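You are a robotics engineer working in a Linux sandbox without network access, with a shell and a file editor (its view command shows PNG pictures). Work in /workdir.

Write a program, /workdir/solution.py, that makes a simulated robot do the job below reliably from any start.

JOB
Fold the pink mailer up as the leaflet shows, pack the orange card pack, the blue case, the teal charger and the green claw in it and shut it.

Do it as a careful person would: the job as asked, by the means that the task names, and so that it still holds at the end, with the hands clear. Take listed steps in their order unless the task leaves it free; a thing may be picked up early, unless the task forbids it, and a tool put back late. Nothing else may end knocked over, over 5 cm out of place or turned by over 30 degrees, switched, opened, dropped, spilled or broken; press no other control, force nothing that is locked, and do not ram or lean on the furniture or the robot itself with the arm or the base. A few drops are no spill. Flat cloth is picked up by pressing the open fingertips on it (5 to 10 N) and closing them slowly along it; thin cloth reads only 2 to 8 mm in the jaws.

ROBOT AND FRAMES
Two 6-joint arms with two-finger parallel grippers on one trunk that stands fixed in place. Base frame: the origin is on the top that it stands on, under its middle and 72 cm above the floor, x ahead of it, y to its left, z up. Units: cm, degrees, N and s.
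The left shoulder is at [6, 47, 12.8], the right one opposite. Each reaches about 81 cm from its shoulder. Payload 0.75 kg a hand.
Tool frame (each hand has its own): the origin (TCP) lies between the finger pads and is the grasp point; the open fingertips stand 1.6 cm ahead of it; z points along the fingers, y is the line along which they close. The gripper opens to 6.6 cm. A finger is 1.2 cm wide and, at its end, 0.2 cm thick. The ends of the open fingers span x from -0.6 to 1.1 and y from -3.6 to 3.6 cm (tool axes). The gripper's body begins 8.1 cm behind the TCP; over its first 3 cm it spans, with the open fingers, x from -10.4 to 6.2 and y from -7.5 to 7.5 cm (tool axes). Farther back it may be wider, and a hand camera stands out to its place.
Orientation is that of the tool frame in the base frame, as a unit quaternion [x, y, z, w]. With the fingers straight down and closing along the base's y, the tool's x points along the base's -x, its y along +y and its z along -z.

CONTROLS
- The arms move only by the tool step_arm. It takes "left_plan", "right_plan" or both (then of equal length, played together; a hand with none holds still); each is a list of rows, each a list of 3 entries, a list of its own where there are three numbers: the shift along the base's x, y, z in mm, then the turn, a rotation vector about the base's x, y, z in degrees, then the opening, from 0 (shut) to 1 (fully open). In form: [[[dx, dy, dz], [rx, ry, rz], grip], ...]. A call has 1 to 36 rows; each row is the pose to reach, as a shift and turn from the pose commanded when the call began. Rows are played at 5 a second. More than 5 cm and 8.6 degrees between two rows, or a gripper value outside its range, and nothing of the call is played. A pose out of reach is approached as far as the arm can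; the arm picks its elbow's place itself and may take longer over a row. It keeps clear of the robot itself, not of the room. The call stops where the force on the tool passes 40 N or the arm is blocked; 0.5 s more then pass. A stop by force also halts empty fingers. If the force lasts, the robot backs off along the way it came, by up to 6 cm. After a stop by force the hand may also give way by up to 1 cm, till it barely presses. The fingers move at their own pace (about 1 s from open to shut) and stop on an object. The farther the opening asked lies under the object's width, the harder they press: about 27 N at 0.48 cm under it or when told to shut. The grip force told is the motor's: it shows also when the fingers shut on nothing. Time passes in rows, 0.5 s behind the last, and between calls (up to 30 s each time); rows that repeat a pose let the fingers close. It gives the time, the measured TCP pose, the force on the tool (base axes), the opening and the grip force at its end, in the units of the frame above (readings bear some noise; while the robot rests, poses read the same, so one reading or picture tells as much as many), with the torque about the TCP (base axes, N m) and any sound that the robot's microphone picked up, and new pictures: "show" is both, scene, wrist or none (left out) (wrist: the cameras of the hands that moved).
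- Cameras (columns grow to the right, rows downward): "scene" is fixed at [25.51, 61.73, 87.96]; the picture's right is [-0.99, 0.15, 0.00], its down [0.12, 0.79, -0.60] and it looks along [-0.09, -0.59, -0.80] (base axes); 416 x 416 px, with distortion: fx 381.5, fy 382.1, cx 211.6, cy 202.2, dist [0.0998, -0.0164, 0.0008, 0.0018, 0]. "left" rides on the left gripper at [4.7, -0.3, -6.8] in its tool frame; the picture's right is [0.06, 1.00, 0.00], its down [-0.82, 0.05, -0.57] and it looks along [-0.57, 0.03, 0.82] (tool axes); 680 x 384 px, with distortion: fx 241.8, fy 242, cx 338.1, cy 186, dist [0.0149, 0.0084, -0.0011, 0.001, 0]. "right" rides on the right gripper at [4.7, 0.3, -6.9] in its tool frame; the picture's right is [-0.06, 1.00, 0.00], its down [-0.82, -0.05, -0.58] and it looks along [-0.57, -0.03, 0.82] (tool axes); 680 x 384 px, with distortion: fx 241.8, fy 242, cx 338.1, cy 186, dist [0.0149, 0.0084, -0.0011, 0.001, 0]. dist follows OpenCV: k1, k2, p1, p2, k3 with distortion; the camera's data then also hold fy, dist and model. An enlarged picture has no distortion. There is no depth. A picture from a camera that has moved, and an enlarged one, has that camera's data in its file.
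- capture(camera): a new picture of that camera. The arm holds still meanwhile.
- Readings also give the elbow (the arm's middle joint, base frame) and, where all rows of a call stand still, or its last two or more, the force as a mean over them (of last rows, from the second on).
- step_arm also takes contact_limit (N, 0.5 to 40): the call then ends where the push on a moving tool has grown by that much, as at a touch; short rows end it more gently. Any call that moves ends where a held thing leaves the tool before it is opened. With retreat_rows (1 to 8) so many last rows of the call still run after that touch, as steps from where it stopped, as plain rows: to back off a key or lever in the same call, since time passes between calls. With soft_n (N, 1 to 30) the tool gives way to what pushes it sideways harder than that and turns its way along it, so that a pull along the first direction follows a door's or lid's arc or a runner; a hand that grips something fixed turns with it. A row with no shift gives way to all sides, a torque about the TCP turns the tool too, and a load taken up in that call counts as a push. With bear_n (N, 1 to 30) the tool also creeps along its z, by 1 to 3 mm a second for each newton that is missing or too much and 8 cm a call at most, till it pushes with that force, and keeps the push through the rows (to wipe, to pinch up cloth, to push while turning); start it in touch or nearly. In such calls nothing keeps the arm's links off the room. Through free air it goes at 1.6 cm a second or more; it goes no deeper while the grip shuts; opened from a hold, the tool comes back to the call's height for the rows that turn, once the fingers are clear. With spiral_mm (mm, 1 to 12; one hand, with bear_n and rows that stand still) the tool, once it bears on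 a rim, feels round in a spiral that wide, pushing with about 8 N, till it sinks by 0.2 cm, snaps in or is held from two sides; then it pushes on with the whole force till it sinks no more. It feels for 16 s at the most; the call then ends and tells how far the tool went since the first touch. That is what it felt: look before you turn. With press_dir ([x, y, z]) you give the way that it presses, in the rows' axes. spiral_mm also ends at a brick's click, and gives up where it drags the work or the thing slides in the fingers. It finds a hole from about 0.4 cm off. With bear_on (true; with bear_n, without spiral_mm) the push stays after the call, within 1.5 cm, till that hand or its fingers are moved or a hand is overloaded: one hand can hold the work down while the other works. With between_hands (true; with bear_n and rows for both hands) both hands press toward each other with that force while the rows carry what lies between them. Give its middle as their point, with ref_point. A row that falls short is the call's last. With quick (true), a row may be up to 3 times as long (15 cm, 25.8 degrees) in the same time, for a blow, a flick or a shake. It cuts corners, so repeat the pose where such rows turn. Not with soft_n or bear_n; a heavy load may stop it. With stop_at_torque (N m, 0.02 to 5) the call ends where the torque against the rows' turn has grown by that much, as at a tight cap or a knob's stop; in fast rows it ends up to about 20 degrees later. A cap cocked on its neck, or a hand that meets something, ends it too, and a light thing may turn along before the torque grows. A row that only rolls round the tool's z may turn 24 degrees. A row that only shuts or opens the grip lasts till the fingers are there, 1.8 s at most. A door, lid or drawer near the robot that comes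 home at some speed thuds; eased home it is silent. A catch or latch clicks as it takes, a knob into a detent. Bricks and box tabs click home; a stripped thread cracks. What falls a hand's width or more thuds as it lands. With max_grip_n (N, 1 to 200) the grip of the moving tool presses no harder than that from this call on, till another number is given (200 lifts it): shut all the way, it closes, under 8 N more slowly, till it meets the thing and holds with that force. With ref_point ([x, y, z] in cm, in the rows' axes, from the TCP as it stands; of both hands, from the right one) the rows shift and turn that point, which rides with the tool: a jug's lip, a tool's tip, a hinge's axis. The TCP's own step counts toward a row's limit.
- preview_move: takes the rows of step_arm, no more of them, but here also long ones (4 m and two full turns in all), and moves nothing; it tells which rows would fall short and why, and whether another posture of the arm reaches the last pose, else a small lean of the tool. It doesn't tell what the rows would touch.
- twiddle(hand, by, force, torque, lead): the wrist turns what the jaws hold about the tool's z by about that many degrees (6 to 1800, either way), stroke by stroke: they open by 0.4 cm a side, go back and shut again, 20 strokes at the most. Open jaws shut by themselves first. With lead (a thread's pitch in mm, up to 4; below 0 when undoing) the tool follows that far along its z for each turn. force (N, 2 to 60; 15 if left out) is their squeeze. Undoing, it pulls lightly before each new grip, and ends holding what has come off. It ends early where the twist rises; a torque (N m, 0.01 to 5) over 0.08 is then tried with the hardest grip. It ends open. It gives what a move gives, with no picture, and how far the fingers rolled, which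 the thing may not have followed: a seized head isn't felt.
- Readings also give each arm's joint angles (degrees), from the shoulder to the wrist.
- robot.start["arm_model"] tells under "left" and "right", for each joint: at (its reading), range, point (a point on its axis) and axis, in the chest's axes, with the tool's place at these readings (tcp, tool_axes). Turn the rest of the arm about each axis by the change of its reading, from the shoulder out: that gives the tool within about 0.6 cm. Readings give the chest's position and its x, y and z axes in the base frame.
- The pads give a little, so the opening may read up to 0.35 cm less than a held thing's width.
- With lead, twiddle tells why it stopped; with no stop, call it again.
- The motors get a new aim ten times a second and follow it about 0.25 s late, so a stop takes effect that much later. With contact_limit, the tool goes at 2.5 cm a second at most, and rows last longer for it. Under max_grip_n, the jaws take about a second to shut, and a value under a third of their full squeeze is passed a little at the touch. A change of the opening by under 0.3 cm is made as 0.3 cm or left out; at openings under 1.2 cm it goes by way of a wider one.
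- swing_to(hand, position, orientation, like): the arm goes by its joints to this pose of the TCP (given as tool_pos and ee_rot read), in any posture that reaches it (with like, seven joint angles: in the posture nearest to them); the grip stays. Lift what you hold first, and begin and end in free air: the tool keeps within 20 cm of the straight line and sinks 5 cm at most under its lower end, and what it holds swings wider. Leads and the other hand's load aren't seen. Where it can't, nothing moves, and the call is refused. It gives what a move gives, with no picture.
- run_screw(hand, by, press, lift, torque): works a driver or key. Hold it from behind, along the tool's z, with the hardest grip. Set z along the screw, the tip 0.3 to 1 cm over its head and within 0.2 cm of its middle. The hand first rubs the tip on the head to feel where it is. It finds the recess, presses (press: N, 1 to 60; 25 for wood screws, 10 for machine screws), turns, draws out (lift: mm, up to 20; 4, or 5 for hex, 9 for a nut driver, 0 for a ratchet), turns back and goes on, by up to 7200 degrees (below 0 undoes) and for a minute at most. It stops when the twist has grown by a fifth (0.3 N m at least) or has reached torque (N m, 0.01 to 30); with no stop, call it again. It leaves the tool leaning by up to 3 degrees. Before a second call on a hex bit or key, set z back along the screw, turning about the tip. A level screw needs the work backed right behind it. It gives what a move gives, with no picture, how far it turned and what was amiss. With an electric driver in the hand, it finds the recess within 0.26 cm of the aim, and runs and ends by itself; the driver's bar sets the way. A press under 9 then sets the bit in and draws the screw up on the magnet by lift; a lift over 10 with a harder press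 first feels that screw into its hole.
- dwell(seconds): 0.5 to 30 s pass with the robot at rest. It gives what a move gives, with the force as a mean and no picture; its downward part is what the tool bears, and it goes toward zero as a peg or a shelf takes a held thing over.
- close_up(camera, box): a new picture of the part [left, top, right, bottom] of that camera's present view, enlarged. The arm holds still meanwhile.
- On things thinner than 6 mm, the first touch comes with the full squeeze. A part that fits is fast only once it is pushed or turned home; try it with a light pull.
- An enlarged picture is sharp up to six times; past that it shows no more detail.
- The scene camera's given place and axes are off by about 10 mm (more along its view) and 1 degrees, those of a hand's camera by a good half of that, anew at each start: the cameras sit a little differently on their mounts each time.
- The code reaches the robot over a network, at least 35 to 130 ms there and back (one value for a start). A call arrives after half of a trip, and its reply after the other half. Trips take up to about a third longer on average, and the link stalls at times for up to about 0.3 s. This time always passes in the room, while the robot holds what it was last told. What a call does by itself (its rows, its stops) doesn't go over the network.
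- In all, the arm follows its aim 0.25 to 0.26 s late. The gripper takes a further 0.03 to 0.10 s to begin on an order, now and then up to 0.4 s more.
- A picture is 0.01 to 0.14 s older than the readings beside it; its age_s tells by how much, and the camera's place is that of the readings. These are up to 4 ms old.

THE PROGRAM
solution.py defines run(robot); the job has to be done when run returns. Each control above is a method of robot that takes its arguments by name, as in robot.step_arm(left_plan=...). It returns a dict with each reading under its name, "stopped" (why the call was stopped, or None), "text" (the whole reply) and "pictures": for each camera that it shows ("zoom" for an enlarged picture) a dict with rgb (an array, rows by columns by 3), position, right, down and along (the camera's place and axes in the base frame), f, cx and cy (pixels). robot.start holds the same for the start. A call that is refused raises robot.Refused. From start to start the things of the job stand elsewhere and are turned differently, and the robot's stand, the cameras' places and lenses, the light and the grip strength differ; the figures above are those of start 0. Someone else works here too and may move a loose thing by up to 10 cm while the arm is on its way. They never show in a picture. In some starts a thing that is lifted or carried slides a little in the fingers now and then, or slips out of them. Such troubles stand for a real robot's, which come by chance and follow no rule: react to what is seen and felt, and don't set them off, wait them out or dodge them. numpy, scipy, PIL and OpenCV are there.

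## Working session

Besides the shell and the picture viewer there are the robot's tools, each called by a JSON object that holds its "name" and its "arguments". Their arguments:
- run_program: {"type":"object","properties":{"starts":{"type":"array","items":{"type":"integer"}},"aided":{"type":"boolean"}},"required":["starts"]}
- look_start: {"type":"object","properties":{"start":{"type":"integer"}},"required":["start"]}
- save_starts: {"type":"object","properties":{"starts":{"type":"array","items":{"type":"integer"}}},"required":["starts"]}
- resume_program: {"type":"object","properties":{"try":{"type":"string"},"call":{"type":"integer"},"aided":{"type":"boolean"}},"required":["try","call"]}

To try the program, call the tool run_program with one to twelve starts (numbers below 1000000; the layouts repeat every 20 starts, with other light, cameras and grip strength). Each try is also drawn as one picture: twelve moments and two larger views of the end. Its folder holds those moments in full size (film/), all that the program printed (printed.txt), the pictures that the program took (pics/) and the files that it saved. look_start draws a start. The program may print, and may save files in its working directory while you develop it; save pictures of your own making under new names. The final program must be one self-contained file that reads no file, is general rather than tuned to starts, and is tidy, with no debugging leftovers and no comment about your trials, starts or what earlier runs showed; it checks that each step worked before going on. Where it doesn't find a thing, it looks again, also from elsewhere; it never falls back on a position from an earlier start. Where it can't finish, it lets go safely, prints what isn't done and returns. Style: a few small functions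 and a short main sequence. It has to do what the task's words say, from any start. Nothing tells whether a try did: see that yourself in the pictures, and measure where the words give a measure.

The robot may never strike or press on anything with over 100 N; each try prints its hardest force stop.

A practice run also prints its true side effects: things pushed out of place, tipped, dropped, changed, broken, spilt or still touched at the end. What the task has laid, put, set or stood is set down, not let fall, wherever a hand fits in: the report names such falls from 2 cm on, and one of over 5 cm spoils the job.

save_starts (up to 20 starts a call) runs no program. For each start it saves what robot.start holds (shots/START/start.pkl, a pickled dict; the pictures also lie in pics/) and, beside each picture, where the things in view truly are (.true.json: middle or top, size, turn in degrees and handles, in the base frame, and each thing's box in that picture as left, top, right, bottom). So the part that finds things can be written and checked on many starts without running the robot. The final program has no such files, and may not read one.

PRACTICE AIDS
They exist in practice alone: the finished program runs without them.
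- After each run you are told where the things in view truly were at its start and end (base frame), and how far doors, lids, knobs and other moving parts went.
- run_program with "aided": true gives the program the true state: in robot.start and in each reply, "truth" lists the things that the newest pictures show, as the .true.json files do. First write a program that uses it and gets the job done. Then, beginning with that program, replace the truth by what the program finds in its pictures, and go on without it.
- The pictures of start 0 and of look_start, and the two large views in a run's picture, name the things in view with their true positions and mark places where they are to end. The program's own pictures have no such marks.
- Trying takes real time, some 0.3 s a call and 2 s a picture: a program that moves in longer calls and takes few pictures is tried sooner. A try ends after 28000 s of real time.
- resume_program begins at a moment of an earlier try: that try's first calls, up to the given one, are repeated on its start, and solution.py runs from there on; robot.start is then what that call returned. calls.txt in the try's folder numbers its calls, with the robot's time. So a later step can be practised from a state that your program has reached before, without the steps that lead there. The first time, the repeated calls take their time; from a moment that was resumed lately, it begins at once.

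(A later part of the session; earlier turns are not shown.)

{"name": "run_program", "arguments": {"starts": [20,21,22,24,25,27,28,32,38,39], "aided": true}}

```text
start 20: the program did not end by itself; ended at 107 s after 63 calls; force stops 0; side effects: none; picture: runs/041_start20/film.png
truly, at the start (base frame, cm): pink mailer middle [19.2, -2.0, 0.2], turned 53.0 degrees; orange card pack middle [7.5, 32.5, 1.6], turned 94.0 degrees; pink mailer inside top [18.9, -1.8, 0.3], turned 53.0 degrees; blue case middle [16.1, 32.9, 1.6], turned 84.0 degrees; teal charger middle [30.9, 32.7, 1.7], turned 170.0 degrees; green claw middle [23.5, 32.0, 2.4], turned 98.0 degrees; small work board middle [19.0, 32.5, 0.3], turned 90.0 degrees; pink mailer right inner wall middle [31.9, 14.6, 0.2], turned to 0.0 degrees (shut 90.0, open 0.0); pink mailer right wall top middle [29.9, 11.9, 0.2], turned to 0.0 degrees (shut 90.0, open 0.0); pink mailer right back ear middle [19.7, 14.5, 0.2], turned to 0.0 degrees (shut 90.0, open 0.0); pink mailer right lid wing middle [11.0, 19.4, 0.2], turned to 0.0 degrees (shut 90.0, open 0.0); pink mailer right outer wall middle [27.7, 9.1, 0.2], turned to 0.0 degrees (shut 90.0, open 0.0); pink mailer left front ear middle [18.7, -18.6, 0.2], turned to -0.0 degrees (shut 90.0, open 0.0); pink mailer right front ear middle [35.1, 2.8, 0.2], turned to -0.0 degrees (shut 90.0, open 0.0)
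truly, at the end (base frame, cm): pink mailer middle [19.2, -2.0, 0.2], turned 53.0 degrees; orange card pack middle [7.5, 32.5, 1.6], turned 94.0 degrees; pink mailer inside top [18.9, -1.8, 0.3], turned 53.0 degrees; blue case middle [16.1, 32.9, 1.6], turned 84.0 degrees; teal charger middle [30.9, 32.7, 1.7], turned 170.0 degrees; green claw middle [23.5, 32.0, 2.4], turned 98.0 degrees; small work board middle [19.0, 32.5, 0.3], turned 90.0 degrees; pink mailer left front ear middle [18.7, -18.6, 0.2], turned to -0.0 degrees (shut 90.0, open 0.0); pink mailer right inner wall middle [31.9, 14.6, 0.2], turned to 0.0 degrees (shut 90.0, open 0.0); pink mailer right back ear middle [19.7, 14.5, 0.2], turned to 0.0 degrees (shut 90.0, open 0.0); pink mailer right lid wing middle [11.0, 19.4, 0.2], turned to 0.0 degrees (shut 90.0, open 0.0); pink mailer right wall top middle [29.9, 11.9, 0.2], turned to 0.0 degrees (shut 90.0, open 0.0)
truly, parts that move: pink mailer right inner wall turns from 90 (shut) to 0 (open) degrees: 0 at the start, 0 to 0 on the way, 0 at the end; pink mailer right wall top turns from 90 (shut) to 0 (open) degrees: 0 at the start, 0 to 0 on the way, 0 at the end; pink mailer right back ear turns from 90 (shut) to 0 (open) degrees: 0 at the start, 0 to 0 on the way, 0 at the end; pink mailer right lid wing turns from 90 (shut) to 0 (open) degrees: 0 at the start, 0 to 0 on the way, 0 at the end; pink mailer right outer wall turns from 90 (shut) to 0 (open) degrees: 0 at the start, 0 to 0 on the way, 0 at the end; pink mailer left front ear turns from 90 (shut) to 0 (open) degrees: -0 at the start, -0 to -0 on the way, -0 at the end; pink mailer right front ear turns from 90 (shut) to 0 (open) degrees: -0 at the start, -0 to -0 on the way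, -0 at the end; pink mailer front wall turns from 90 (shut) to 0 (open) degrees: 0 at the start, 0 to 0 on the way, 0 at the end

start 21: the program ran to its end; ended at 681 s after 303 calls; force stops 1, the hardest at 40 N; side effects: odds mailer left front ear is still touched; picture: runs/041_start21/film.png
truly, at the start (base frame, cm): pink mailer middle [21.5, -15.3, 0.2], turned 46.0 degrees; orange card pack middle [35.4, 17.7, 1.6], turned 49.0 degrees; pink mailer inside top [21.2, -15.0, 0.3], turned 46.0 degrees; blue case middle [41.7, 11.8, 1.6], turned 39.0 degrees; teal charger middle [52.0, 1.3, 1.7], turned 125.0 degrees; green claw middle [46.3, 6.0, 2.4], turned 53.0 degrees; pink mailer front wall middle [28.5, -22.1, 0.2], turned to 0.0 degrees (shut 90.0, open 0.0); pink mailer right front ear middle [37.8, -12.4, 0.2], turned to -0.0 degrees (shut 90.0, open 0.0); pink mailer right outer wall middle [31.2, -5.2, 0.2], turned to 0.0 degrees (shut 90.0, open 0.0); small work board middle [43.5, 9.5, 0.3], turned 45.0 degrees; pink mailer right wall top middle [33.7, -2.7, 0.2], turned to 0.0 degrees (shut 90.0, open 0.0); pink mailer right inner wall middle [36.1, -0.3, 0.2], turned to 0.0 degrees (shut 90.0, open 0.0); pink mailer right back ear middle [23.9, 1.1, 0.2], turned to 0.0 degrees (shut 90.0, open 0.0); pink mailer back wall middle [14.4, -8.4, 0.2], turned to -0.0 degrees (shut 90.0, open 0.0); pink mailer right lid wing middle [15.8, 7.1, 0.2], turned to 0.0 degrees (shut 90.0, open 0.0); pink mailer left front ear middle [19.0, -31.7, 0.2], turned to -0.0 degrees (shut 90.0, open 0.0)
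truly, at the end (base frame, cm): pink mailer middle [14.2, -16.4, 0.2], turned -106.0 degrees; orange card pack middle [37.4, 18.4, 1.6], turned 52.0 degrees; pink mailer inside top [14.6, -16.5, 0.3], turned -106.0 degrees; blue case middle [44.1, 12.9, 1.6], turned 41.0 degrees; teal charger middle [54.6, 2.7, 1.7], turned 127.0 degrees; green claw middle [48.9, 7.2, 2.4], turned 55.0 degrees; pink mailer right lid wing middle [29.8, -33.4, 0.2], turned to 0.6 degrees (shut 90.0, open 0.0); pink mailer right back ear middle [20.6, -29.2, 3.1], turned to 88.8 degrees (shut 90.0, open 0.0); pink mailer tuck flap middle [41.9, -24.3, 0.2], turned to -0.0 degrees (shut 90.0, open 0.0); pink mailer lid middle [32.9, -21.7, 0.2], turned to 0.0 degrees (shut 90.0, open 0.0); pink mailer right inner wall middle [8.5, -36.5, 0.2], turned to -0.0 degrees (shut 90.0, open 0.0); pink mailer right wall top middle [9.4, -33.2, 0.2], turned to -0.0 degrees (shut 90.0, open 0.0); pink mailer right outer wall middle [10.4, -29.9, 0.2], turned to 0.0 degrees (shut 90.0, open 0.0); pink mailer back wall middle [23.7, -19.1, 0.2], turned to 0.2 degrees (shut 90.0, open 0.0); pink mailer right front ear middle [3.0, -27.0, 3.1], turned to -18.5 degrees (shut 90.0, open 0.0); pink mailer left back ear middle [26.4, -8.9, 3.1], turned to 88.9 degrees (shut 90.0, open 0.0)
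truly, parts that move: pink mailer front wall turns from 90 (shut) to 0 (open) degrees: 0 at the start, 0 to 149.7 on the way, 84.4 at the end; pink mailer right front ear turns from 90 (shut) to 0 (open) degrees: -0 at the start, -39.4 to -0 on the way, -18.5 at the end; pink mailer right outer wall turns from 90 (shut) to 0 (open) degrees: 0 at the start, 0 to 0.5 on the way, 0 at the end; pink mailer right wall top turns from 90 (shut) to 0 (open) degrees: 0 at the start, 0 to 0 on the way, -0 at the end; pink mailer right inner wall turns from 90 (shut) to 0 (open) degrees: 0 at the start, 0 to 0 on the way, -0 at the end; pink mailer right back ear turns from 90 (shut) to 0 (open) degrees: 0 at the start, 0 to 151.2 on the way, 88.8 at the end; pink mailer back wall turns from 90 (shut) to 0 (open) degrees: -0 at the start, -0.1 to 0.2 on the way, 0.2 at the end; pink mailer right lid wing turns from 90 (shut) to 0 (open) degrees: 0 at the start, 0 to 0.7 on the way, 0.6 at the end
Stopped: the mailer cannot be made out. Not done: fold the mailer, pack the orange card pack, pack the blue case, pack the teal charger, pack the green claw, shut the mailer.

start 22: the program ran to its end; ended at 1630 s after 635 calls; force stops 4, the hardest at 49 N; side effects: none; picture: runs/041_start22/film.png
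truly, at the start (base frame, cm): pink mailer middle [18.8, -7.7, 0.2], turned 117.0 degrees; orange card pack middle [2.5, 27.5, 1.6], turned 94.0 degrees; pink mailer inside top [18.4, -7.9, 0.3], turned 117.0 degrees; blue case middle [11.1, 27.9, 1.6], turned 84.0 degrees; teal charger middle [25.9, 27.7, 1.7], turned 170.0 degrees; green claw middle [18.5, 27.0, 2.4], turned 98.0 degrees; pink mailer left inner wall middle [28.2, -26.4, 0.2], turned to 0.0 degrees (shut 90.0, open 0.0); pink mailer left wall top middle [26.7, -23.3, 0.2], turned to 0.0 degrees (shut 90.0, open 0.0); pink mailer left outer wall middle [25.1, -20.2, 0.2], turned to 0.0 degrees (shut 90.0, open 0.0); pink mailer left front ear middle [33.5, -15.4, 0.2], turned to -0.0 degrees (shut 90.0, open 0.0); small work board middle [14.0, 27.5, 0.3], turned 90.0 degrees; pink mailer left back ear middle [16.2, -24.1, 0.2], turned to 0.0 degrees (shut 90.0, open 0.0); pink mailer left lid wing middle [6.7, -27.4, 0.2], turned to 0.0 degrees (shut 90.0, open 0.0); pink mailer right front ear middle [21.3, 8.7, 0.2], turned to -0.0 degrees (shut 90.0, open 0.0)
truly, at the end (base frame, cm): pink mailer middle [21.8, -4.2, 0.2], turned -139.0 degrees; orange card pack middle [2.5, 27.5, 1.6], turned 94.0 degrees; pink mailer inside top [22.0, -4.5, 0.3], turned -139.0 degrees; blue case middle [11.1, 27.9, 1.6], turned 84.0 degrees; teal charger middle [25.9, 27.7, 1.7], turned 170.0 degrees; green claw middle [18.5, 27.0, 2.4], turned 98.0 degrees; pink mailer right lid wing middle [17.3, -17.3, 13.1], turned to 0.1 degrees (shut 90.0, open 0.0); small work board middle [14.0, 27.5, 0.3], turned 90.0 degrees; pink mailer tuck flap middle [26.3, -9.3, 22.2], turned to 0.5 degrees (shut 90.0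, open 0.0); pink mailer lid middle [26.3, -9.3, 12.9], turned to 0.1 degrees (shut 90.0, open 0.0); pink mailer right back ear middle [16.3, -13.9, 3.2], turned to 88.9 degrees (shut 90.0, open 0.0); pink mailer right inner wall middle [12.6, -12.3, 6.9], turned to 75.8 degrees (shut 90.0, open 0.0); pink mailer back wall middle [26.2, -9.2, 3.3], turned to 89.3 degrees (shut 90.0, open 0.0); pink mailer right wall top middle [10.5, -14.1, 5.3], turned to 29.9 degrees (shut 90.0, open 0.0)
truly, parts that move: pink mailer left inner wall turns from 90 (shut) to 0 (open) degrees: 0 at the start, -0.1 to 110.4 on the way, 98.8 at the end; pink mailer left wall top turns from 90 (shut) to 0 (open) degrees: 0 at the start, -0.4 to 80.5 on the way, 80.5 at the end; pink mailer left outer wall turns from 90 (shut) to 0 (open) degrees: 0 at the start, 0 to 90.4 on the way, 89.6 at the end; pink mailer left front ear turns from 90 (shut) to 0 (open) degrees: -0 at the start, -28.7 to 152.4 on the way, 89.6 at the end; pink mailer left back ear turns from 90 (shut) to 0 (open) degrees: 0 at the start, 0 to 150.9 on the way, 89.6 at the end; pink mailer left lid wing turns from 90 (shut) to 0 (open) degrees: 0 at the start, 0 to 0.4 on the way, 0.2 at the end; pink mailer right front ear turns from 90 (shut) to 0 (open) degrees: -0 at the start, -28.7 to 157 on the way, 89.5 at the end; pink mailer front wall turns from 90 (shut) to 0 (open) degrees: 0 at the start, 0 to 147.3 on the way, 91.1 at the end
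Stopped: locking a side did not work. Not done: fold the mailer, pack the orange card pack, pack the blue case, pack the teal charger, pack the green claw, shut the mailer.

start 24: the program ran to its end; ended at 1659 s after 688 calls; force stops 0; side effects: none; picture: runs/041_start24/film.png
truly, at the start (base frame, cm): pink mailer middle [17.2, -26.0, 0.2], turned 48.0 degrees; orange card pack middle [31.8, 14.1, 1.6], turned 49.0 degrees; pink mailer inside top [16.9, -25.8, 0.3], turned 48.0 degrees; blue case middle [38.2, 8.3, 1.6], turned 39.0 degrees; teal charger middle [48.5, -2.2, 1.7], turned 125.0 degrees; green claw middle [42.8, 2.5, 2.4], turned 53.0 degrees; small work board middle [40.0, 6.0, 0.3], turned 45.0 degrees; pink mailer right front ear middle [33.5, -22.5, 0.2], turned to -0.0 degrees (shut 90.0, open 0.0); pink mailer front wall middle [24.5, -32.6, 0.2], turned to 0.0 degrees (shut 90.0, open 0.0); pink mailer right inner wall middle [31.3, -10.5, 0.2], turned to 0.0 degrees (shut 90.0, open 0.0); pink mailer right back ear middle [19.1, -9.5, 0.2], turned to 0.0 degrees (shut 90.0, open 0.0); pink mailer right wall top middle [29.0, -13.1, 0.2], turned to 0.0 degrees (shut 90.0, open 0.0); pink mailer right lid wing middle [10.8, -3.9, 0.2], turned to 0.0 degrees (shut 90.0, open 0.0); pink mailer right outer wall middle [26.6, -15.6, 0.2], turned to 0.0 degrees (shut 90.0, open 0.0); pink mailer left front ear middle [15.4, -42.5, 0.2], turned to -0.0 degrees (shut 90.0, open 0.0); pink mailer left outer wall middle [7.8, -36.4, 0.2], turned to 0.0 degrees (shut 90.0, open 0.0)
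truly, at the end (base frame, cm): pink mailer middle [17.3, 0.2, 0.2], turned 129.0 degrees; orange card pack middle [20.7, -5.2, 1.3], turned 35.0 degrees; pink mailer inside top [17.0, 0.0, 0.3], turned 129.0 degrees; blue case middle [12.4, 4.5, 1.3], turned -138.0 degrees; teal charger middle [17.3, -2.4, 1.4], turned 125.0 degrees; green claw middle [46.2, 4.0, 2.3], turned 50.0 degrees; pink mailer left lid wing middle [19.7, -13.4, 13.1], turned to 0.2 degrees (shut 90.0, open 0.0); pink mailer left wall top middle [24.0, -8.0, 6.5], turned to 84.2 degrees (shut 90.0, open 0.0)
truly, parts that move: pink mailer right front ear turns from 90 (shut) to 0 (open) degrees: -0 at the start, -30.1 to 156.7 on the way, 89.6 at the end; pink mailer front wall turns from 90 (shut) to 0 (open) degrees: 0 at the start, 0 to 147.6 on the way, 91.2 at the end; pink mailer right inner wall turns from 90 (shut) to 0 (open) degrees: 0 at the start, 0 to 110.7 on the way, 85.1 at the end; pink mailer right back ear turns from 90 (shut) to 0 (open) degrees: 0 at the start, 0 to 152.2 on the way, 89.6 at the end; pink mailer right wall top turns from 90 (shut) to 0 (open) degrees: 0 at the start, -0.1 to 94.3 on the way, 94.3 at the end; pink mailer right lid wing turns from 90 (shut) to 0 (open) degrees: 0 at the start, 0 to 1.4 on the way, 1.1 at the end; pink mailer right outer wall turns from 90 (shut) to 0 (open) degrees: 0 at the start, 0 to 90.4 on the way, 89.6 at the end; pink mailer left front ear turns from 90 (shut) to 0 (open) degrees: -0 at the start, -138.4 to 0.1 on the way, -74.3 at the end
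Stopped: packing the green claw did not work. Not done: pack the green claw, shut the mailer.

start 25: the program ran to its end; ended at 568 s after 274 calls; force stops 0; side effects: none; picture: runs/041_start25/film.png
truly, at the start (base frame, cm): pink mailer middle [17.8, -19.4, 0.2], turned 64.0 degrees; orange card pack middle [32.4, 13.5, 1.6], turned 47.0 degrees; pink mailer inside top [17.5, -19.2, 0.3], turned 64.0 degrees; blue case middle [38.6, 7.4, 1.6], turned 37.0 degrees; teal charger middle [48.5, -3.4, 1.7], turned 123.0 degrees; green claw middle [42.9, 1.5, 2.4], turned 51.0 degrees; pink mailer right front ear middle [32.4, -11.4, 0.2], turned to -0.0 degrees (shut 90.0, open 0.0); pink mailer front wall middle [26.7, -23.6, 0.2], turned to 0.0 degrees (shut 90.0, open 0.0); small work board middle [40.2, 5.1, 0.3], turned 43.0 degrees; pink mailer right inner wall middle [26.8, -0.5, 0.2], turned to 0.0 degrees (shut 90.0, open 0.0); pink mailer right wall top middle [25.4, -3.6, 0.2], turned to 0.0 degrees (shut 90.0, open 0.0); pink mailer right outer wall middle [23.9, -6.8, 0.2], turned to 0.0 degrees (shut 90.0, open 0.0); pink mailer left front ear middle [20.8, -35.7, 0.2], turned to -0.0 degrees (shut 90.0, open 0.0); pink mailer right back ear middle [14.9, -3.1, 0.2], turned to 0.0 degrees (shut 90.0, open 0.0); pink mailer left outer wall middle [11.8, -32.0, 0.2], turned to 0.0 degrees (shut 90.0, open 0.0); pink mailer back wall middle [9.0, -15.2, 0.2], turned to -0.0 degrees (shut 90.0, open 0.0)
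truly, at the end (base frame, cm): pink mailer middle [15.5, -26.1, 0.2], turned -19.0 degrees; orange card pack middle [32.5, 13.5, 1.6], turned 47.0 degrees; pink mailer inside top [15.7, -25.7, 0.3], turned -19.0 degrees; blue case middle [38.7, 7.5, 1.6], turned 37.0 degrees; teal charger middle [48.6, -3.4, 1.7], turned 123.0 degrees; green claw middle [43.1, 1.5, 2.4], turned 51.0 degrees; pink mailer right front ear middle [25.6, -37.7, 3.1], turned to -19.5 degrees (shut 90.0, open 0.0); pink mailer right inner wall middle [35.3, -32.9, 0.2], turned to -0.0 degrees (shut 90.0, open 0.0); pink mailer right wall top middle [32.1, -31.8, 0.2], turned to -0.0 degrees (shut 90.0, open 0.0); pink mailer right outer wall middle [28.8, -30.6, 0.2], turned to 0.1 degrees (shut 90.0, open 0.0); pink mailer front wall middle [13.3, -32.4, 3.3], turned to 88.4 degrees (shut 90.0, open 0.0); pink mailer right back ear middle [28.7, -20.4, 3.1], turned to 88.5 degrees (shut 90.0, open 0.0); pink mailer left front ear middle [1.5, -31.3, 3.1], turned to -69.2 degrees (shut 90.0, open 0.0); pink mailer back wall middle [18.7, -16.8, 0.2], turned to 0.0 degrees (shut 90.0, open 0.0); pink mailer right lid wing middle [33.3, -11.5, 0.2], turned to 0.2 degrees (shut 90.0, open 0.0)
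truly, parts that move: pink mailer right front ear turns from 90 (shut) to 0 (open) degrees: -0 at the start, -39.8 to -0 on the way, -19.5 at the end; pink mailer front wall turns from 90 (shut) to 0 (open) degrees: 0 at the start, 0 to 149.8 on the way, 88.4 at the end; pink mailer right inner wall turns from 90 (shut) to 0 (open) degrees: 0 at the start, 0 to 0 on the way, -0 at the end; pink mailer right wall top turns from 90 (shut) to 0 (open) degrees: 0 at the start, 0 to 0 on the way, -0 at the end; pink mailer right outer wall turns from 90 (shut) to 0 (open) degrees: 0 at the start, 0 to 0.7 on the way, 0.1 at the end; pink mailer left front ear turns from 90 (shut) to 0 (open) degrees: -0 at the start, -117.1 to 0.1 on the way, -69.2 at the end; pink mailer right back ear turns from 90 (shut) to 0 (open) degrees: 0 at the start, 0 to 150.5 on the way, 88.5 at the end; pink mailer left outer wall turns from 90 (shut) to 0 (open) degrees: 0 at the start, 0 to 0.1 on the way, 0.1 at the end
Stopped: folding the back did not work. Not done: fold the mailer, pack the orange card pack, pack the blue case, pack the teal charger, pack the green claw, shut the mailer.

start 27: the program ran to its end; ended at 1306 s after 581 calls; force stops 0; side effects: none; picture: runs/041_start27/film.png
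truly, at the start (base frame, cm): pink mailer middle [23.7, -21.4, 0.2], turned 74.0 degrees; orange card pack middle [35.1, 16.3, 1.6], turned 52.0 degrees; pink mailer inside top [23.3, -21.3, 0.3], turned 74.0 degrees; blue case middle [41.8, 10.8, 1.6], turned 42.0 degrees; teal charger middle [52.6, 0.8, 1.7], turned 128.0 degrees; green claw middle [46.6, 5.2, 2.4], turned 56.0 degrees; small work board middle [43.6, 8.6, 0.3], turned 48.0 degrees; pink mailer right front ear middle [36.8, -11.2, 0.2], turned to -0.0 degrees (shut 90.0, open 0.0); pink mailer right outer wall middle [27.7, -7.9, 0.2], turned to 0.0 degrees (shut 90.0, open 0.0); pink mailer right inner wall middle [29.6, -1.3, 0.2], turned to 0.0 degrees (shut 90.0, open 0.0); pink mailer front wall middle [33.1, -24.1, 0.2], turned to 0.0 degrees (shut 90.0, open 0.0); pink mailer right wall top middle [28.6, -4.6, 0.2], turned to 0.0 degrees (shut 90.0, open 0.0); pink mailer right back ear middle [18.2, -5.7, 0.2], turned to 0.0 degrees (shut 90.0, open 0.0); pink mailer back wall middle [14.3, -18.6, 0.2], turned to -0.0 degrees (shut 90.0, open 0.0); pink mailer left front ear middle [29.2, -37.0, 0.2], turned to -0.0 degrees (shut 90.0, open 0.0); pink mailer left outer wall middle [19.8, -34.8, 0.2], turned to 0.0 degrees (shut 90.0, open 0.0)
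truly, at the end (base frame, cm): pink mailer middle [19.8, 1.6, 0.2], turned 123.0 degrees; orange card pack middle [22.3, -3.9, 1.3], turned 28.0 degrees; pink mailer inside top [19.5, 1.4, 0.3], turned 123.0 degrees; blue case middle [15.3, 6.5, 1.3], turned 35.0 degrees; teal charger middle [52.6, 0.8, 1.7], turned 128.0 degrees; green claw middle [46.6, 5.2, 2.3], turned 56.0 degrees; pink mailer left lid wing middle [20.6, -12.2, 13.1], turned to 0.2 degrees (shut 90.0, open 0.0); pink mailer right wall top middle [14.2, 10.5, 6.5], turned to 90.6 degrees (shut 90.0, open 0.0); pink mailer left wall top middle [25.5, -7.3, 6.5], turned to 87.8 degrees (shut 90.0, open 0.0)
truly, parts that move: pink mailer right front ear turns from 90 (shut) to 0 (open) degrees: -0 at the start, -35.2 to 155.4 on the way, 89.6 at the end; pink mailer right outer wall turns from 90 (shut) to 0 (open) degrees: 0 at the start, 0 to 90.4 on the way, 89.6 at the end; pink mailer right inner wall turns from 90 (shut) to 0 (open) degrees: 0 at the start, 0 to 110.1 on the way, 88.7 at the end; pink mailer front wall turns from 90 (shut) to 0 (open) degrees: 0 at the start, 0 to 148.7 on the way, 91 at the end; pink mailer right wall top turns from 90 (shut) to 0 (open) degrees: 0 at the start, -0.4 to 90.6 on the way, 90.6 at the end; pink mailer right back ear turns from 90 (shut) to 0 (open) degrees: 0 at the start, 0 to 149.8 on the way, 89.6 at the end; pink mailer back wall turns from 90 (shut) to 0 (open) degrees: -0 at the start, -0.1 to 89.5 on the way, 89.5 at the end; pink mailer left front ear turns from 90 (shut) to 0 (open) degrees: -0 at the start, -35.2 to 154.1 on the way, 89.6 at the end
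Stopped: packing the teal charger did not work. Not done: pack the teal charger, pack the green claw, shut the mailer.

start 28: the program ran to its end; ended at 1981 s after 782 calls; force stops 0; side effects: none; picture: runs/041_start28/film.png
truly, at the start (base frame, cm): pink mailer middle [22.7, -2.4, 0.2], turned 111.0 degrees; orange card pack middle [7.5, 32.5, 1.6], turned 94.0 degrees; pink mailer inside top [22.3, -2.6, 0.3], turned 111.0 degrees; blue case middle [16.1, 32.9, 1.6], turned 84.0 degrees; teal charger middle [30.9, 32.7, 1.7], turned 170.0 degrees; green claw middle [23.5, 32.0, 2.4], turned 98.0 degrees; pink mailer left inner wall middle [30.2, -21.9, 0.2], turned to 0.0 degrees (shut 90.0, open 0.0); pink mailer left wall top middle [29.0, -18.7, 0.2], turned to 0.0 degrees (shut 90.0, open 0.0); small work board middle [19.0, 32.5, 0.3], turned 90.0 degrees; pink mailer left outer wall middle [27.8, -15.5, 0.2], turned to 0.0 degrees (shut 90.0, open 0.0); pink mailer left back ear middle [18.5, -18.5, 0.2], turned to 0.0 degrees (shut 90.0, open 0.0); pink mailer left front ear middle [36.6, -11.5, 0.2], turned to -0.0 degrees (shut 90.0, open 0.0)
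truly, at the end (base frame, cm): small work board middle [19.0, 32.5, 0.3], turned 90.0 degrees; pink mailer right wall top middle [21.5, 11.9, 6.5], turned to 88.9 degrees (shut 90.0, open 0.0); pink mailer right outer wall middle [21.3, 12.2, 3.3], turned to 89.6 degrees (shut 90.0, open 0.0); pink mailer right inner wall middle [21.6, 11.6, 3.4], turned to 90.4 degrees (shut 90.0, open 0.0); pink mailer right lid wing middle [21.8, 11.2, 3.9], turned to 90.4 degrees (shut 90.0, open 0.0); pink mailer left wall top middle [29.7, -7.4, 6.5], turned to 82.2 degrees (shut 90.0, open 0.0)
truly, parts that move: pink mailer left inner wall turns from 90 (shut) to 0 (open) degrees: 0 at the start, -0.3 to 110.2 on the way, 97.1 at the end; pink mailer left wall top turns from 90 (shut) to 0 (open) degrees: 0 at the start, 0 to 82.2 on the way, 82.2 at the end; pink mailer left outer wall turns from 90 (shut) to 0 (open) degrees: 0 at the start, 0 to 90.4 on the way, 89.6 at the end; pink mailer left back ear turns from 90 (shut) to 0 (open) degrees: 0 at the start, 0 to 151.8 on the way, 89.6 at the end; pink mailer left front ear turns from 90 (shut) to 0 (open) degrees: -0 at the start, -54.7 to 157.6 on the way, 89.6 at the end; pink mailer left lid wing turns from 90 (shut) to 0 (open) degrees: 0 at the start, 0 to 154.6 on the way, 90.5 at the end; pink mailer right front ear turns from 90 (shut) to 0 (open) degrees: -0 at the start, -54.7 to 141.9 on the way, 89.6 at the end; pink mailer right inner wall turns from 90 (shut) to 0 (open) degrees: 0 at the start, 0 to 109.8 on the way, 90.4 at the end

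start 32: the program ran to its end; ended at 1018 s after 454 calls; force stops 0; side effects: none; picture: runs/041_start32/film.png
truly, at the start (base frame, cm): pink mailer middle [27.8, -3.7, 0.2], turned 85.0 degrees; orange card pack middle [7.6, 31.7, 1.6], turned 96.0 degrees; pink mailer inside top [27.4, -3.6, 0.3], turned 85.0 degrees; blue case middle [16.2, 32.4, 1.6], turned 86.0 degrees; teal charger middle [30.9, 32.7, 1.7], turned 172.0 degrees; green claw middle [23.6, 31.7, 2.4], turned 100.0 degrees; pink mailer front wall middle [37.5, -4.6, 0.2], turned to 0.0 degrees (shut 90.0, open 0.0); pink mailer right outer wall middle [29.1, 10.3, 0.2], turned to 0.0 degrees (shut 90.0, open 0.0); pink mailer back wall middle [18.0, -2.7, 0.2], turned to -0.0 degrees (shut 90.0, open 0.0); pink mailer right front ear middle [38.7, 8.8, 0.2], turned to -0.0 degrees (shut 90.0, open 0.0); pink mailer right wall top middle [29.4, 13.7, 0.2], turned to 0.0 degrees (shut 90.0, open 0.0); pink mailer right back ear middle [19.4, 10.7, 0.2], turned to 0.0 degrees (shut 90.0, open 0.0); pink mailer right inner wall middle [29.8, 17.2, 0.2], turned to 0.0 degrees (shut 90.0, open 0.0); pink mailer left outer wall middle [26.4, -17.6, 0.2], turned to 0.0 degrees (shut 90.0, open 0.0); pink mailer left front ear middle [36.1, -18.0, 0.2], turned to -0.0 degrees (shut 90.0, open 0.0); small work board middle [19.0, 32.1, 0.3], turned 92.0 degrees
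truly, at the end (base frame, cm): pink mailer middle [56.4, -24.9, -64.7], turned -71.0 degrees; orange card pack middle [7.6, 31.7, 1.6], turned 96.0 degrees; pink mailer inside top [56.0, -25.1, -64.7], turned -71.0 degrees; blue case middle [16.2, 32.4, 1.6], turned 86.0 degrees; teal charger middle [30.9, 32.7, 1.7], turned 172.0 degrees; green claw middle [23.6, 31.7, 2.4], turned 100.0 degrees; small work board middle [19.0, 32.1, 0.3], turned 92.0 degrees
truly, parts that move: pink mailer front wall turns from 90 (shut) to 0 (open) degrees: 0 at the start, 0 to 153.3 on the way, 79.4 at the end; pink mailer right outer wall turns from 90 (shut) to 0 (open) degrees: 0 at the start, 0 to 0.5 on the way, 0.1 at the end; pink mailer back wall turns from 90 (shut) to 0 (open) degrees: -0 at the start, -0.1 to 75 on the way, 30.7 at the end; pink mailer right front ear turns from 90 (shut) to 0 (open) degrees: -0 at the start, -52.4 to 153.6 on the way, 90.5 at the end; pink mailer right wall top turns from 90 (shut) to 0 (open) degrees: 0 at the start, 0 to 0.4 on the way, 0.2 at the end; pink mailer right back ear turns from 90 (shut) to 0 (open) degrees: 0 at the start, 0 to 151.1 on the way, 88.8 at the end; pink mailer right inner wall turns from 90 (shut) to 0 (open) degrees: 0 at the start, 0 to 0 on the way, -0 at the end; pink mailer left outer wall turns from 90 (shut) to 0 (open) degrees: 0 at the start, 0 to 15.3 on the way, 14.3 at the end
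Stopped: the mailer cannot be made out. Not done: fold the mailer, pack the orange card pack, pack the blue case, pack the teal charger, pack the green claw, shut the mailer.

start 38: the program ran to its end; ended at 1225 s after 556 calls; force stops 1, the hardest at 40 N; side effects: none; picture: runs/041_start38/film.png
truly, at the start (base frame, cm): pink mailer middle [24.3, -20.1, 0.2], turned 20.0 degrees; orange card pack middle [32.1, 18.3, 1.6], turned 59.0 degrees; pink mailer inside top [24.2, -19.7, 0.3], turned 20.0 degrees; blue case middle [39.4, 13.6, 1.6], turned 49.0 degrees; teal charger middle [51.3, 4.9, 1.7], turned 135.0 degrees; green claw middle [44.9, 8.6, 2.4], turned 63.0 degrees; pink mailer back wall middle [21.0, -10.8, 0.2], turned to -0.0 degrees (shut 90.0, open 0.0); pink mailer right back ear middle [33.7, -6.4, 0.2], turned to 0.0 degrees (shut 90.0, open 0.0); pink mailer right outer wall middle [37.5, -15.3, 0.2], turned to 0.0 degrees (shut 90.0, open 0.0); pink mailer lid middle [17.7, -1.8, 0.2], turned to 0.0 degrees (shut 90.0, open 0.0); pink mailer right wall top middle [40.8, -14.1, 0.2], turned to 0.0 degrees (shut 90.0, open 0.0); pink mailer right lid wing middle [29.0, 2.5, 0.2], turned to 0.0 degrees (shut 90.0, open 0.0); pink mailer front wall middle [27.7, -29.3, 0.2], turned to 0.0 degrees (shut 90.0, open 0.0); pink mailer right inner wall middle [44.0, -12.9, 0.2], turned to 0.0 degrees (shut 90.0, open 0.0); small work board middle [41.5, 11.6, 0.3], turned 55.0 degrees; pink mailer right front ear middle [40.3, -24.6, 0.2], turned to -0.0 degrees (shut 90.0, open 0.0)
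truly, at the end (base frame, cm): pink mailer middle [26.3, -22.1, 0.2], turned 88.0 degrees; orange card pack middle [32.7, 18.5, 1.6], turned 61.0 degrees; pink mailer inside top [25.9, -22.1, 0.3], turned 88.0 degrees; blue case middle [40.2, 14.1, 1.6], turned 51.0 degrees; teal charger middle [52.3, 5.8, 1.7], turned 136.0 degrees; green claw middle [45.8, 9.3, 2.4], turned 64.0 degrees; pink mailer left lid wing middle [19.2, -33.9, 13.1], turned to 0.2 degrees (shut 90.0, open 0.0); pink mailer tuck flap middle [19.7, -21.9, 22.2], turned to -0.0 degrees (shut 90.0, open 0.0); pink mailer left wall top middle [25.9, -32.7, 6.5], turned to 86.5 degrees (shut 90.0, open 0.0); pink mailer lid middle [19.7, -21.9, 13.0], turned to -0.3 degrees (shut 90.0, open 0.0); pink mailer left outer wall middle [25.9, -33.0, 3.3], turned to 89.6 degrees (shut 90.0, open 0.0); pink mailer left inner wall middle [25.9, -32.3, 3.4], turned to 92.9 degrees (shut 90.0, open 0.0); small work board middle [42.4, 12.3, 0.3], turned 57.0 degrees
truly, parts that move: pink mailer back wall turns from 90 (shut) to 0 (open) degrees: -0 at the start, -0.1 to 90.9 on the way, 90.1 at the end; pink mailer right back ear turns from 90 (shut) to 0 (open) degrees: 0 at the start, 0 to 150.6 on the way, 89.2 at the end; pink mailer right outer wall turns from 90 (shut) to 0 (open) degrees: 0 at the start, 0 to 0.7 on the way, 0.4 at the end; pink mailer lid turns from 90 (shut) to 0 (open) degrees: 0 at the start, -0.4 to 0.1 on the way, -0.3 at the end; pink mailer right wall top turns from 90 (shut) to 0 (open) degrees: 0 at the start, 0 to 0 on the way, -0 at the end; pink mailer right lid wing turns from 90 (shut) to 0 (open) degrees: 0 at the start, 0 to 0.2 on the way, 0.1 at the end; pink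 mailer front wall turns from 90 (shut) to 0 (open) degrees: 0 at the start, 0 to 148 on the way, 90.2 at the end; pink mailer right inner wall turns from 90 (shut) to 0 (open) degrees: 0 at the start, 0 to 0 on the way, -0 at the end
Stopped: locking a side did not work. Not done: fold the mailer, pack the orange card pack, pack the blue case, pack the teal charger, pack the green claw, shut the mailer.

start 39: the program ran to its end; ended at 1779 s after 670 calls; force stops 2, the hardest at 40 N; side effects: odds board was pushed out of place; picture: runs/041_start39/film.png
truly, at the start (base frame, cm): pink mailer middle [12.6, -27.7, 0.2], turned 59.0 degrees; orange card pack middle [12.7, 21.9, 1.6], turned 50.0 degrees; pink mailer inside top [12.2, -27.5, 0.3], turned 59.0 degrees; blue case middle [19.2, 16.2, 1.6], turned 40.0 degrees; teal charger middle [29.8, 5.9, 1.7], turned 126.0 degrees; green claw middle [24.0, 10.5, 2.4], turned 54.0 degrees; small work board middle [21.0, 13.9, 0.3], turned 46.0 degrees; pink mailer right inner wall middle [23.3, -9.8, 0.2], turned to 0.0 degrees (shut 90.0, open 0.0); pink mailer right front ear middle [27.8, -21.1, 0.2], turned to -0.0 degrees (shut 90.0, open 0.0); pink mailer right wall top middle [21.6, -12.7, 0.2], turned to 0.0 degrees (shut 90.0, open 0.0); pink mailer right outer wall middle [19.8, -15.7, 0.2], turned to 0.0 degrees (shut 90.0, open 0.0); pink mailer front wall middle [21.0, -32.7, 0.2], turned to 0.0 degrees (shut 90.0, open 0.0); pink mailer right back ear middle [11.2, -11.2, 0.2], turned to 0.0 degrees (shut 90.0, open 0.0); pink mailer back wall middle [4.2, -22.7, 0.2], turned to -0.0 degrees (shut 90.0, open 0.0); pink mailer left front ear middle [14.0, -44.2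, 0.2], turned to -0.0 degrees (shut 90.0, open 0.0); pink mailer right lid wing middle [2.0, -7.3, 0.2], turned to 0.0 degrees (shut 90.0, open 0.0)
truly, at the end (base frame, cm): pink mailer middle [10.2, -10.7, 0.2], turned -139.0 degrees; orange card pack middle [5.5, 35.8, 1.6], turned 23.0 degrees; pink mailer inside top [10.5, -11.0, 0.3], turned -139.0 degrees; blue case middle [8.5, 27.8, 1.6], turned 10.0 degrees; teal charger middle [12.1, 13.8, 1.7], turned 94.0 degrees; green claw middle [9.7, 20.6, 2.4], turned 25.0 degrees; pink mailer tuck flap middle [14.8, -16.0, 22.2], turned to 0.1 degrees (shut 90.0, open 0.0); pink mailer right lid wing middle [5.7, -23.8, 13.1], turned to 0.4 degrees (shut 90.0, open 0.0); pink mailer lid middle [14.7, -15.9, 12.9], turned to 0.0 degrees (shut 90.0, open 0.0); small work board middle [8.9, 25.2, 0.3], turned 16.0 degrees; pink mailer left lid wing middle [23.8, -7.9, 13.1], turned to -0.7 degrees (shut 90.0, open 0.0); pink mailer back wall middle [14.6, -15.7, 3.3], turned to 88.9 degrees (shut 90.0, open 0.0); pink mailer right back ear middle [4.7, -20.4, 3.2], turned to 88.9 degrees (shut 90.0, open 0.0)
truly, parts that move: pink mailer right inner wall turns from 90 (shut) to 0 (open) degrees: 0 at the start, -0.1 to 123.2 on the way, 70.3 at the end; pink mailer right front ear turns from 90 (shut) to 0 (open) degrees: -0 at the start, -49.7 to 157.6 on the way, 89 at the end; pink mailer right wall top turns from 90 (shut) to 0 (open) degrees: 0 at the start, -1.7 to 60.2 on the way, 33.8 at the end; pink mailer right outer wall turns from 90 (shut) to 0 (open) degrees: 0 at the start, -0.1 to 90.5 on the way, 50.8 at the end; pink mailer front wall turns from 90 (shut) to 0 (open) degrees: 0 at the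 start, 0 to 152.4 on the way, 89.9 at the end; pink mailer right back ear turns from 90 (shut) to 0 (open) degrees: 0 at the start, 0 to 155.3 on the way, 88.9 at the end; pink mailer back wall turns from 90 (shut) to 0 (open) degrees: -0 at the start, -0 to 90.5 on the way, 88.9 at the end; pink mailer left front ear turns from 90 (shut) to 0 (open) degrees: -0 at the start, -49.7 to 151.6 on the way, 89.6 at the end
Stopped: locking a side did not work. Not done: fold the mailer, pack the orange card pack, pack the blue case, pack the teal charger, pack the green claw, shut the mailer.
```

```bash
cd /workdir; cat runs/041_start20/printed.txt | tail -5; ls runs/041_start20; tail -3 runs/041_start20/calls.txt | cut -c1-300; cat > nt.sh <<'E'
#!/bin/bash
# nt.sh RUN.START [from [to]]: notes in short
r=$(printf %03d ${1%.*}); awk -v a=${2:-0} -v b=${3:-99999} '$1>=a && $1<=b' /workdir/runs/${r}_start${1#*.}/notes.txt | sed -E 's/^([0-9]+) == (folding the |packing the )?/\n\1 ==/; s/^[0-9]+ +(plan|way|slide)/\1/; s/ +look/ L/; s/ p \[([0-9]*)\] h \[([0-9]*)\]/\1,\2/; s/plan /P/; s/slide /S/; s/way /w/; s/(folding|packing) the [a-z +-]*: //' | tr '\n' '|' | sed 's/||/\n/g; s/|/ | /g'; echo
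E
chmod +x nt.sh; ./nt.sh 41.28
```

```text
calls.txt
film
film.png
pics
printed.txt
solution.py
61 102.4 s dwell
62 102.4 s capture
63 106.9 s step_arm
62 survey 23 -2 112 e 0.2 0.1 1 | 62 board [19.  31.5  2. ] [19.  32.5  0. ]
62 ==front t106 | S26 -4 132 | w13 -0.7 l r | 73 L 26 -4 131 e 0.2 0.2 1 | P0.09 l2,167 | 86 L 26 -4 131 e 0.2 0.1 1 fr21(21)
86 ==front t172 | P0.21 l0,214 | 108 L 26 -4 131 e 0.3 0.2 1 fr90(90) fe+0(-26)
108 ==back ear- t216 | P0.03 r1,124 | 121 L 26 -4 130 e 0.3 0.1 0 fe+0(-26) fe-0(-26) | P0.03 r1,124 | 134 L 26 -4 130 e 0.2 0.1 1 fe+0(-26) fe-0(-26) be-22(22)
134 ==back ear- t287 | P0.03 r0,129 | 156 L 26 -4 130 e 0.3 0.1 1 fe+-0(-26) be-91(90)
156 ==back ear+ t327 | S28 -16 120 | w13 3.8 r | 167 L 28 -16 119 e 0.3 0.1 0 fe+-0(-26) | P0.03 l3,114 | 180 L 28 -16 120 e 0.3 0.1 1 fe+-1(-26) be+24(24)
180 ==back ear+ t399 | P0.22 l3,116 | 185 !! a pose is out of reach | 196 L 28 -16 120 e 0.3 0.2 1 fe+-1(-26) | P0.37 l3,149 | 202 !! a pose is out of reach | 214 L 28 -17 119 e 0.3 0.2 0 fe+-1(-26) | P0.58 l3,149 | 220 !! a pose is out of reach | 232 L 28 -17 119 e 0.3 0.2 1 fe+-1(-26) | P0.54 l3,145 | 254 L 28 -18 120 e 0.3 0.2 0 fe+-1(-26) be+95(95)
254 ==back t585 | S26 -6 220 | w13 4.7 r | 265 L 26 -6 219 e 0.3 0.1 1 fe+-2(-25) fe--1(-25) | P0.01 r0,8 | 287 L 26 -6 218 e 0.3 0.1 0 ba38(37) be+91(90) fe--1(-25)
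287 ==front ear- t659 | S24 -2 218 | w13 5.1 l | 298 L 24 -2 218 e 0.3 0.1 0 fe--1(-25) | P0.03 l0,4 | 320 L 24 -2 218 e 0.3 0.2 1 fe+-3(-25) fe-96(93)
320 ==front ear+ t744 | S28 -4 308 | w13 2.3 r | 331 L 28 -4 304 e 0.2 0.2 1 fe+-3(-25) | P0.18 r2,2 | 353 L 28 -4 302 e 0.2 0.1 0 fe+86(84)
353 ==locking a side t811 | S24 -4 302 | w13 4.3 r | 364 L 25 -4 301 e 0.2 0.1 0 | P0.04 r1,1 | 378 L 25 -4 301 e 0.3 0.1 0 o+16(?) i+4(0) | P0.58 r2,2 | 382   GLANCE 25 -4 302 e 0.3 0.2 0 ba91(90) | 396 L 25 -4 301 e 0.2 0.2 1 o+89(?) t+87(89) i+87(90) fe+85(90)
396 ==locking a side t935 | S26 -2 321 | w13 4.3 r | 407 L 26 -3 318 e 0.3 0.2 1 fe+90(90) | P0.09 l1,13 | 421 L 26 -3 318 e 0.2 0.2 1 | P0.05 l1,13 | 435 L 27 -4 318 e 0.3 0.2 0 o-15(16) | S28 2 328 | w13 3.3 r | 446 L 28 2 327 e 0.2 0.1 0 | P0.47 l0,121 | 464 L 29 1 328 e 0.2 0.1 1 o-90(90) t-90(82) i-90(?)
464 ==orange card pack t1141 | P0.00 l0, | 483 L 29 1 328 e 0.2 0.1 1 t-90(82) i-90(97) | 483    o -4.0 0.4 1.3 90 t0  |  b -27.6 20.0 1.6 117 t0  |  t -15.0 27.9 1.7 23 t0  |  g -20.9 23.3 2.3 131 t0
483 ==blue case t1190 | S28 4 278 | w13 2.9 l | 496 L 28 4 279 e 0.2 0.2 1 t-90(82) i-90(97) | P0.00 l3, | 514 L 28 4 279 e 0.1 0.2 1 t-90(82) i-90(97) | 514    o -6.1 0.5 1.3 86 t0  |  b 6.6 1.2 1.3 94 t0  |  t -27.8 6.6 1.7 72 t0  |  g -28.2 -0.8 2.3 0 t0
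514 ==teal charger t1269 | P0.00 l2, | 534 L 28 4 279 e 0.1 0.2 1 t-90(82) i-90(97) | 534    o -6.1 0.5 1.3 86 t0  |  b 6.8 1.2 1.3 94 t0  |  t -1.6 0.0 1.4 177 t0  |  g -28.2 -0.8 2.4 0 t0
534 ==green claw t1318 | P0.00 l2, | 553 L 28 4 279 e 0.1 0.2 1 t-90(82) i-90(97) | 553    o -6.1 0.5 1.3 86 t0  |  b 6.8 1.2 1.3 94 t0  |  t -1.6 0.0 1.4 177 t0  |  g 2.2 1.0 2.1 87 t23
553 ==wing+ t1363 | S18 -12 419 | w13 2.3 r | 564 L 18 -12 417 e 0.3 0.2 1 t-90(82) i-90(97) | P0.46 l4,3 | 585 L 18 -12 416 e 0.3 0.2 1 w+96(91) t-90(82) i-90(97)
585 ==wing- t1433 | S26 8 476 | w13 2.9 r | 595 L 26 8 475 e 0.1 0.2 0 w+91(90) t-90(82) | P0.39 r5,2 | 617 L 26 8 475 e 0.1 0.2 0 t-90(82) w-91(91)
617 ==tuck t1505 | S26 2 475 | w13 3.6 l | 627 L 26 2 474 e 0.2 0.2 0 | P0.21 l2,3 | 650 L 26 2 474 e 0.2 0.2 1 tu63(63) t-90(82)
650 ==lid t1588 | S26 2 474 | w13 7.8 l | 662 L 26 2 474 e 0.1 0.1 1 t-90(82) i-90(97) | S26 2 474 | w13 7.8 l | 674 L 26 2 474 e 0.2 0.1 0 t-90(82) i-90(97) | S26 2 474 | w13 7.8 l | 686 L 26 2 474 e 0.1 0.1 0 t-90(82) i-90(97) | S26 2 474 | w13 7.8 l | 698 L 26 2 474 e 0.2 0.2 0 t-90(82) i-90(97) | S26 2 474 | w13 7.8 l | 710 L 26 2 474 e 0.2 0.1 0 t-90(82) i-90(97) | S26 2 474 | w13 7.8 l | 722 L 25 2 474 e 0.2 0.1 0 t-90(82) i-90(97) | S26 2 474 | w13 7.8 l | 734 L 25 2 474 e 0.1 0.2 0 t-90(82) i-90(97) | S26 2 474 | w13 7.8 l | 746 L 25 2 474 e 0.1 0.1 0 t-90(82) i-90(97) | 746 !! the mailer does not Sto where it is needed | 757 L 25 2 474 e 0.2 0.1 0 t-90(82) | P0.28 l4,1 | 780 L 26 2 474 e 0.1 0.1 1 li90(91) tu113(?) t-90(82) | 
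```

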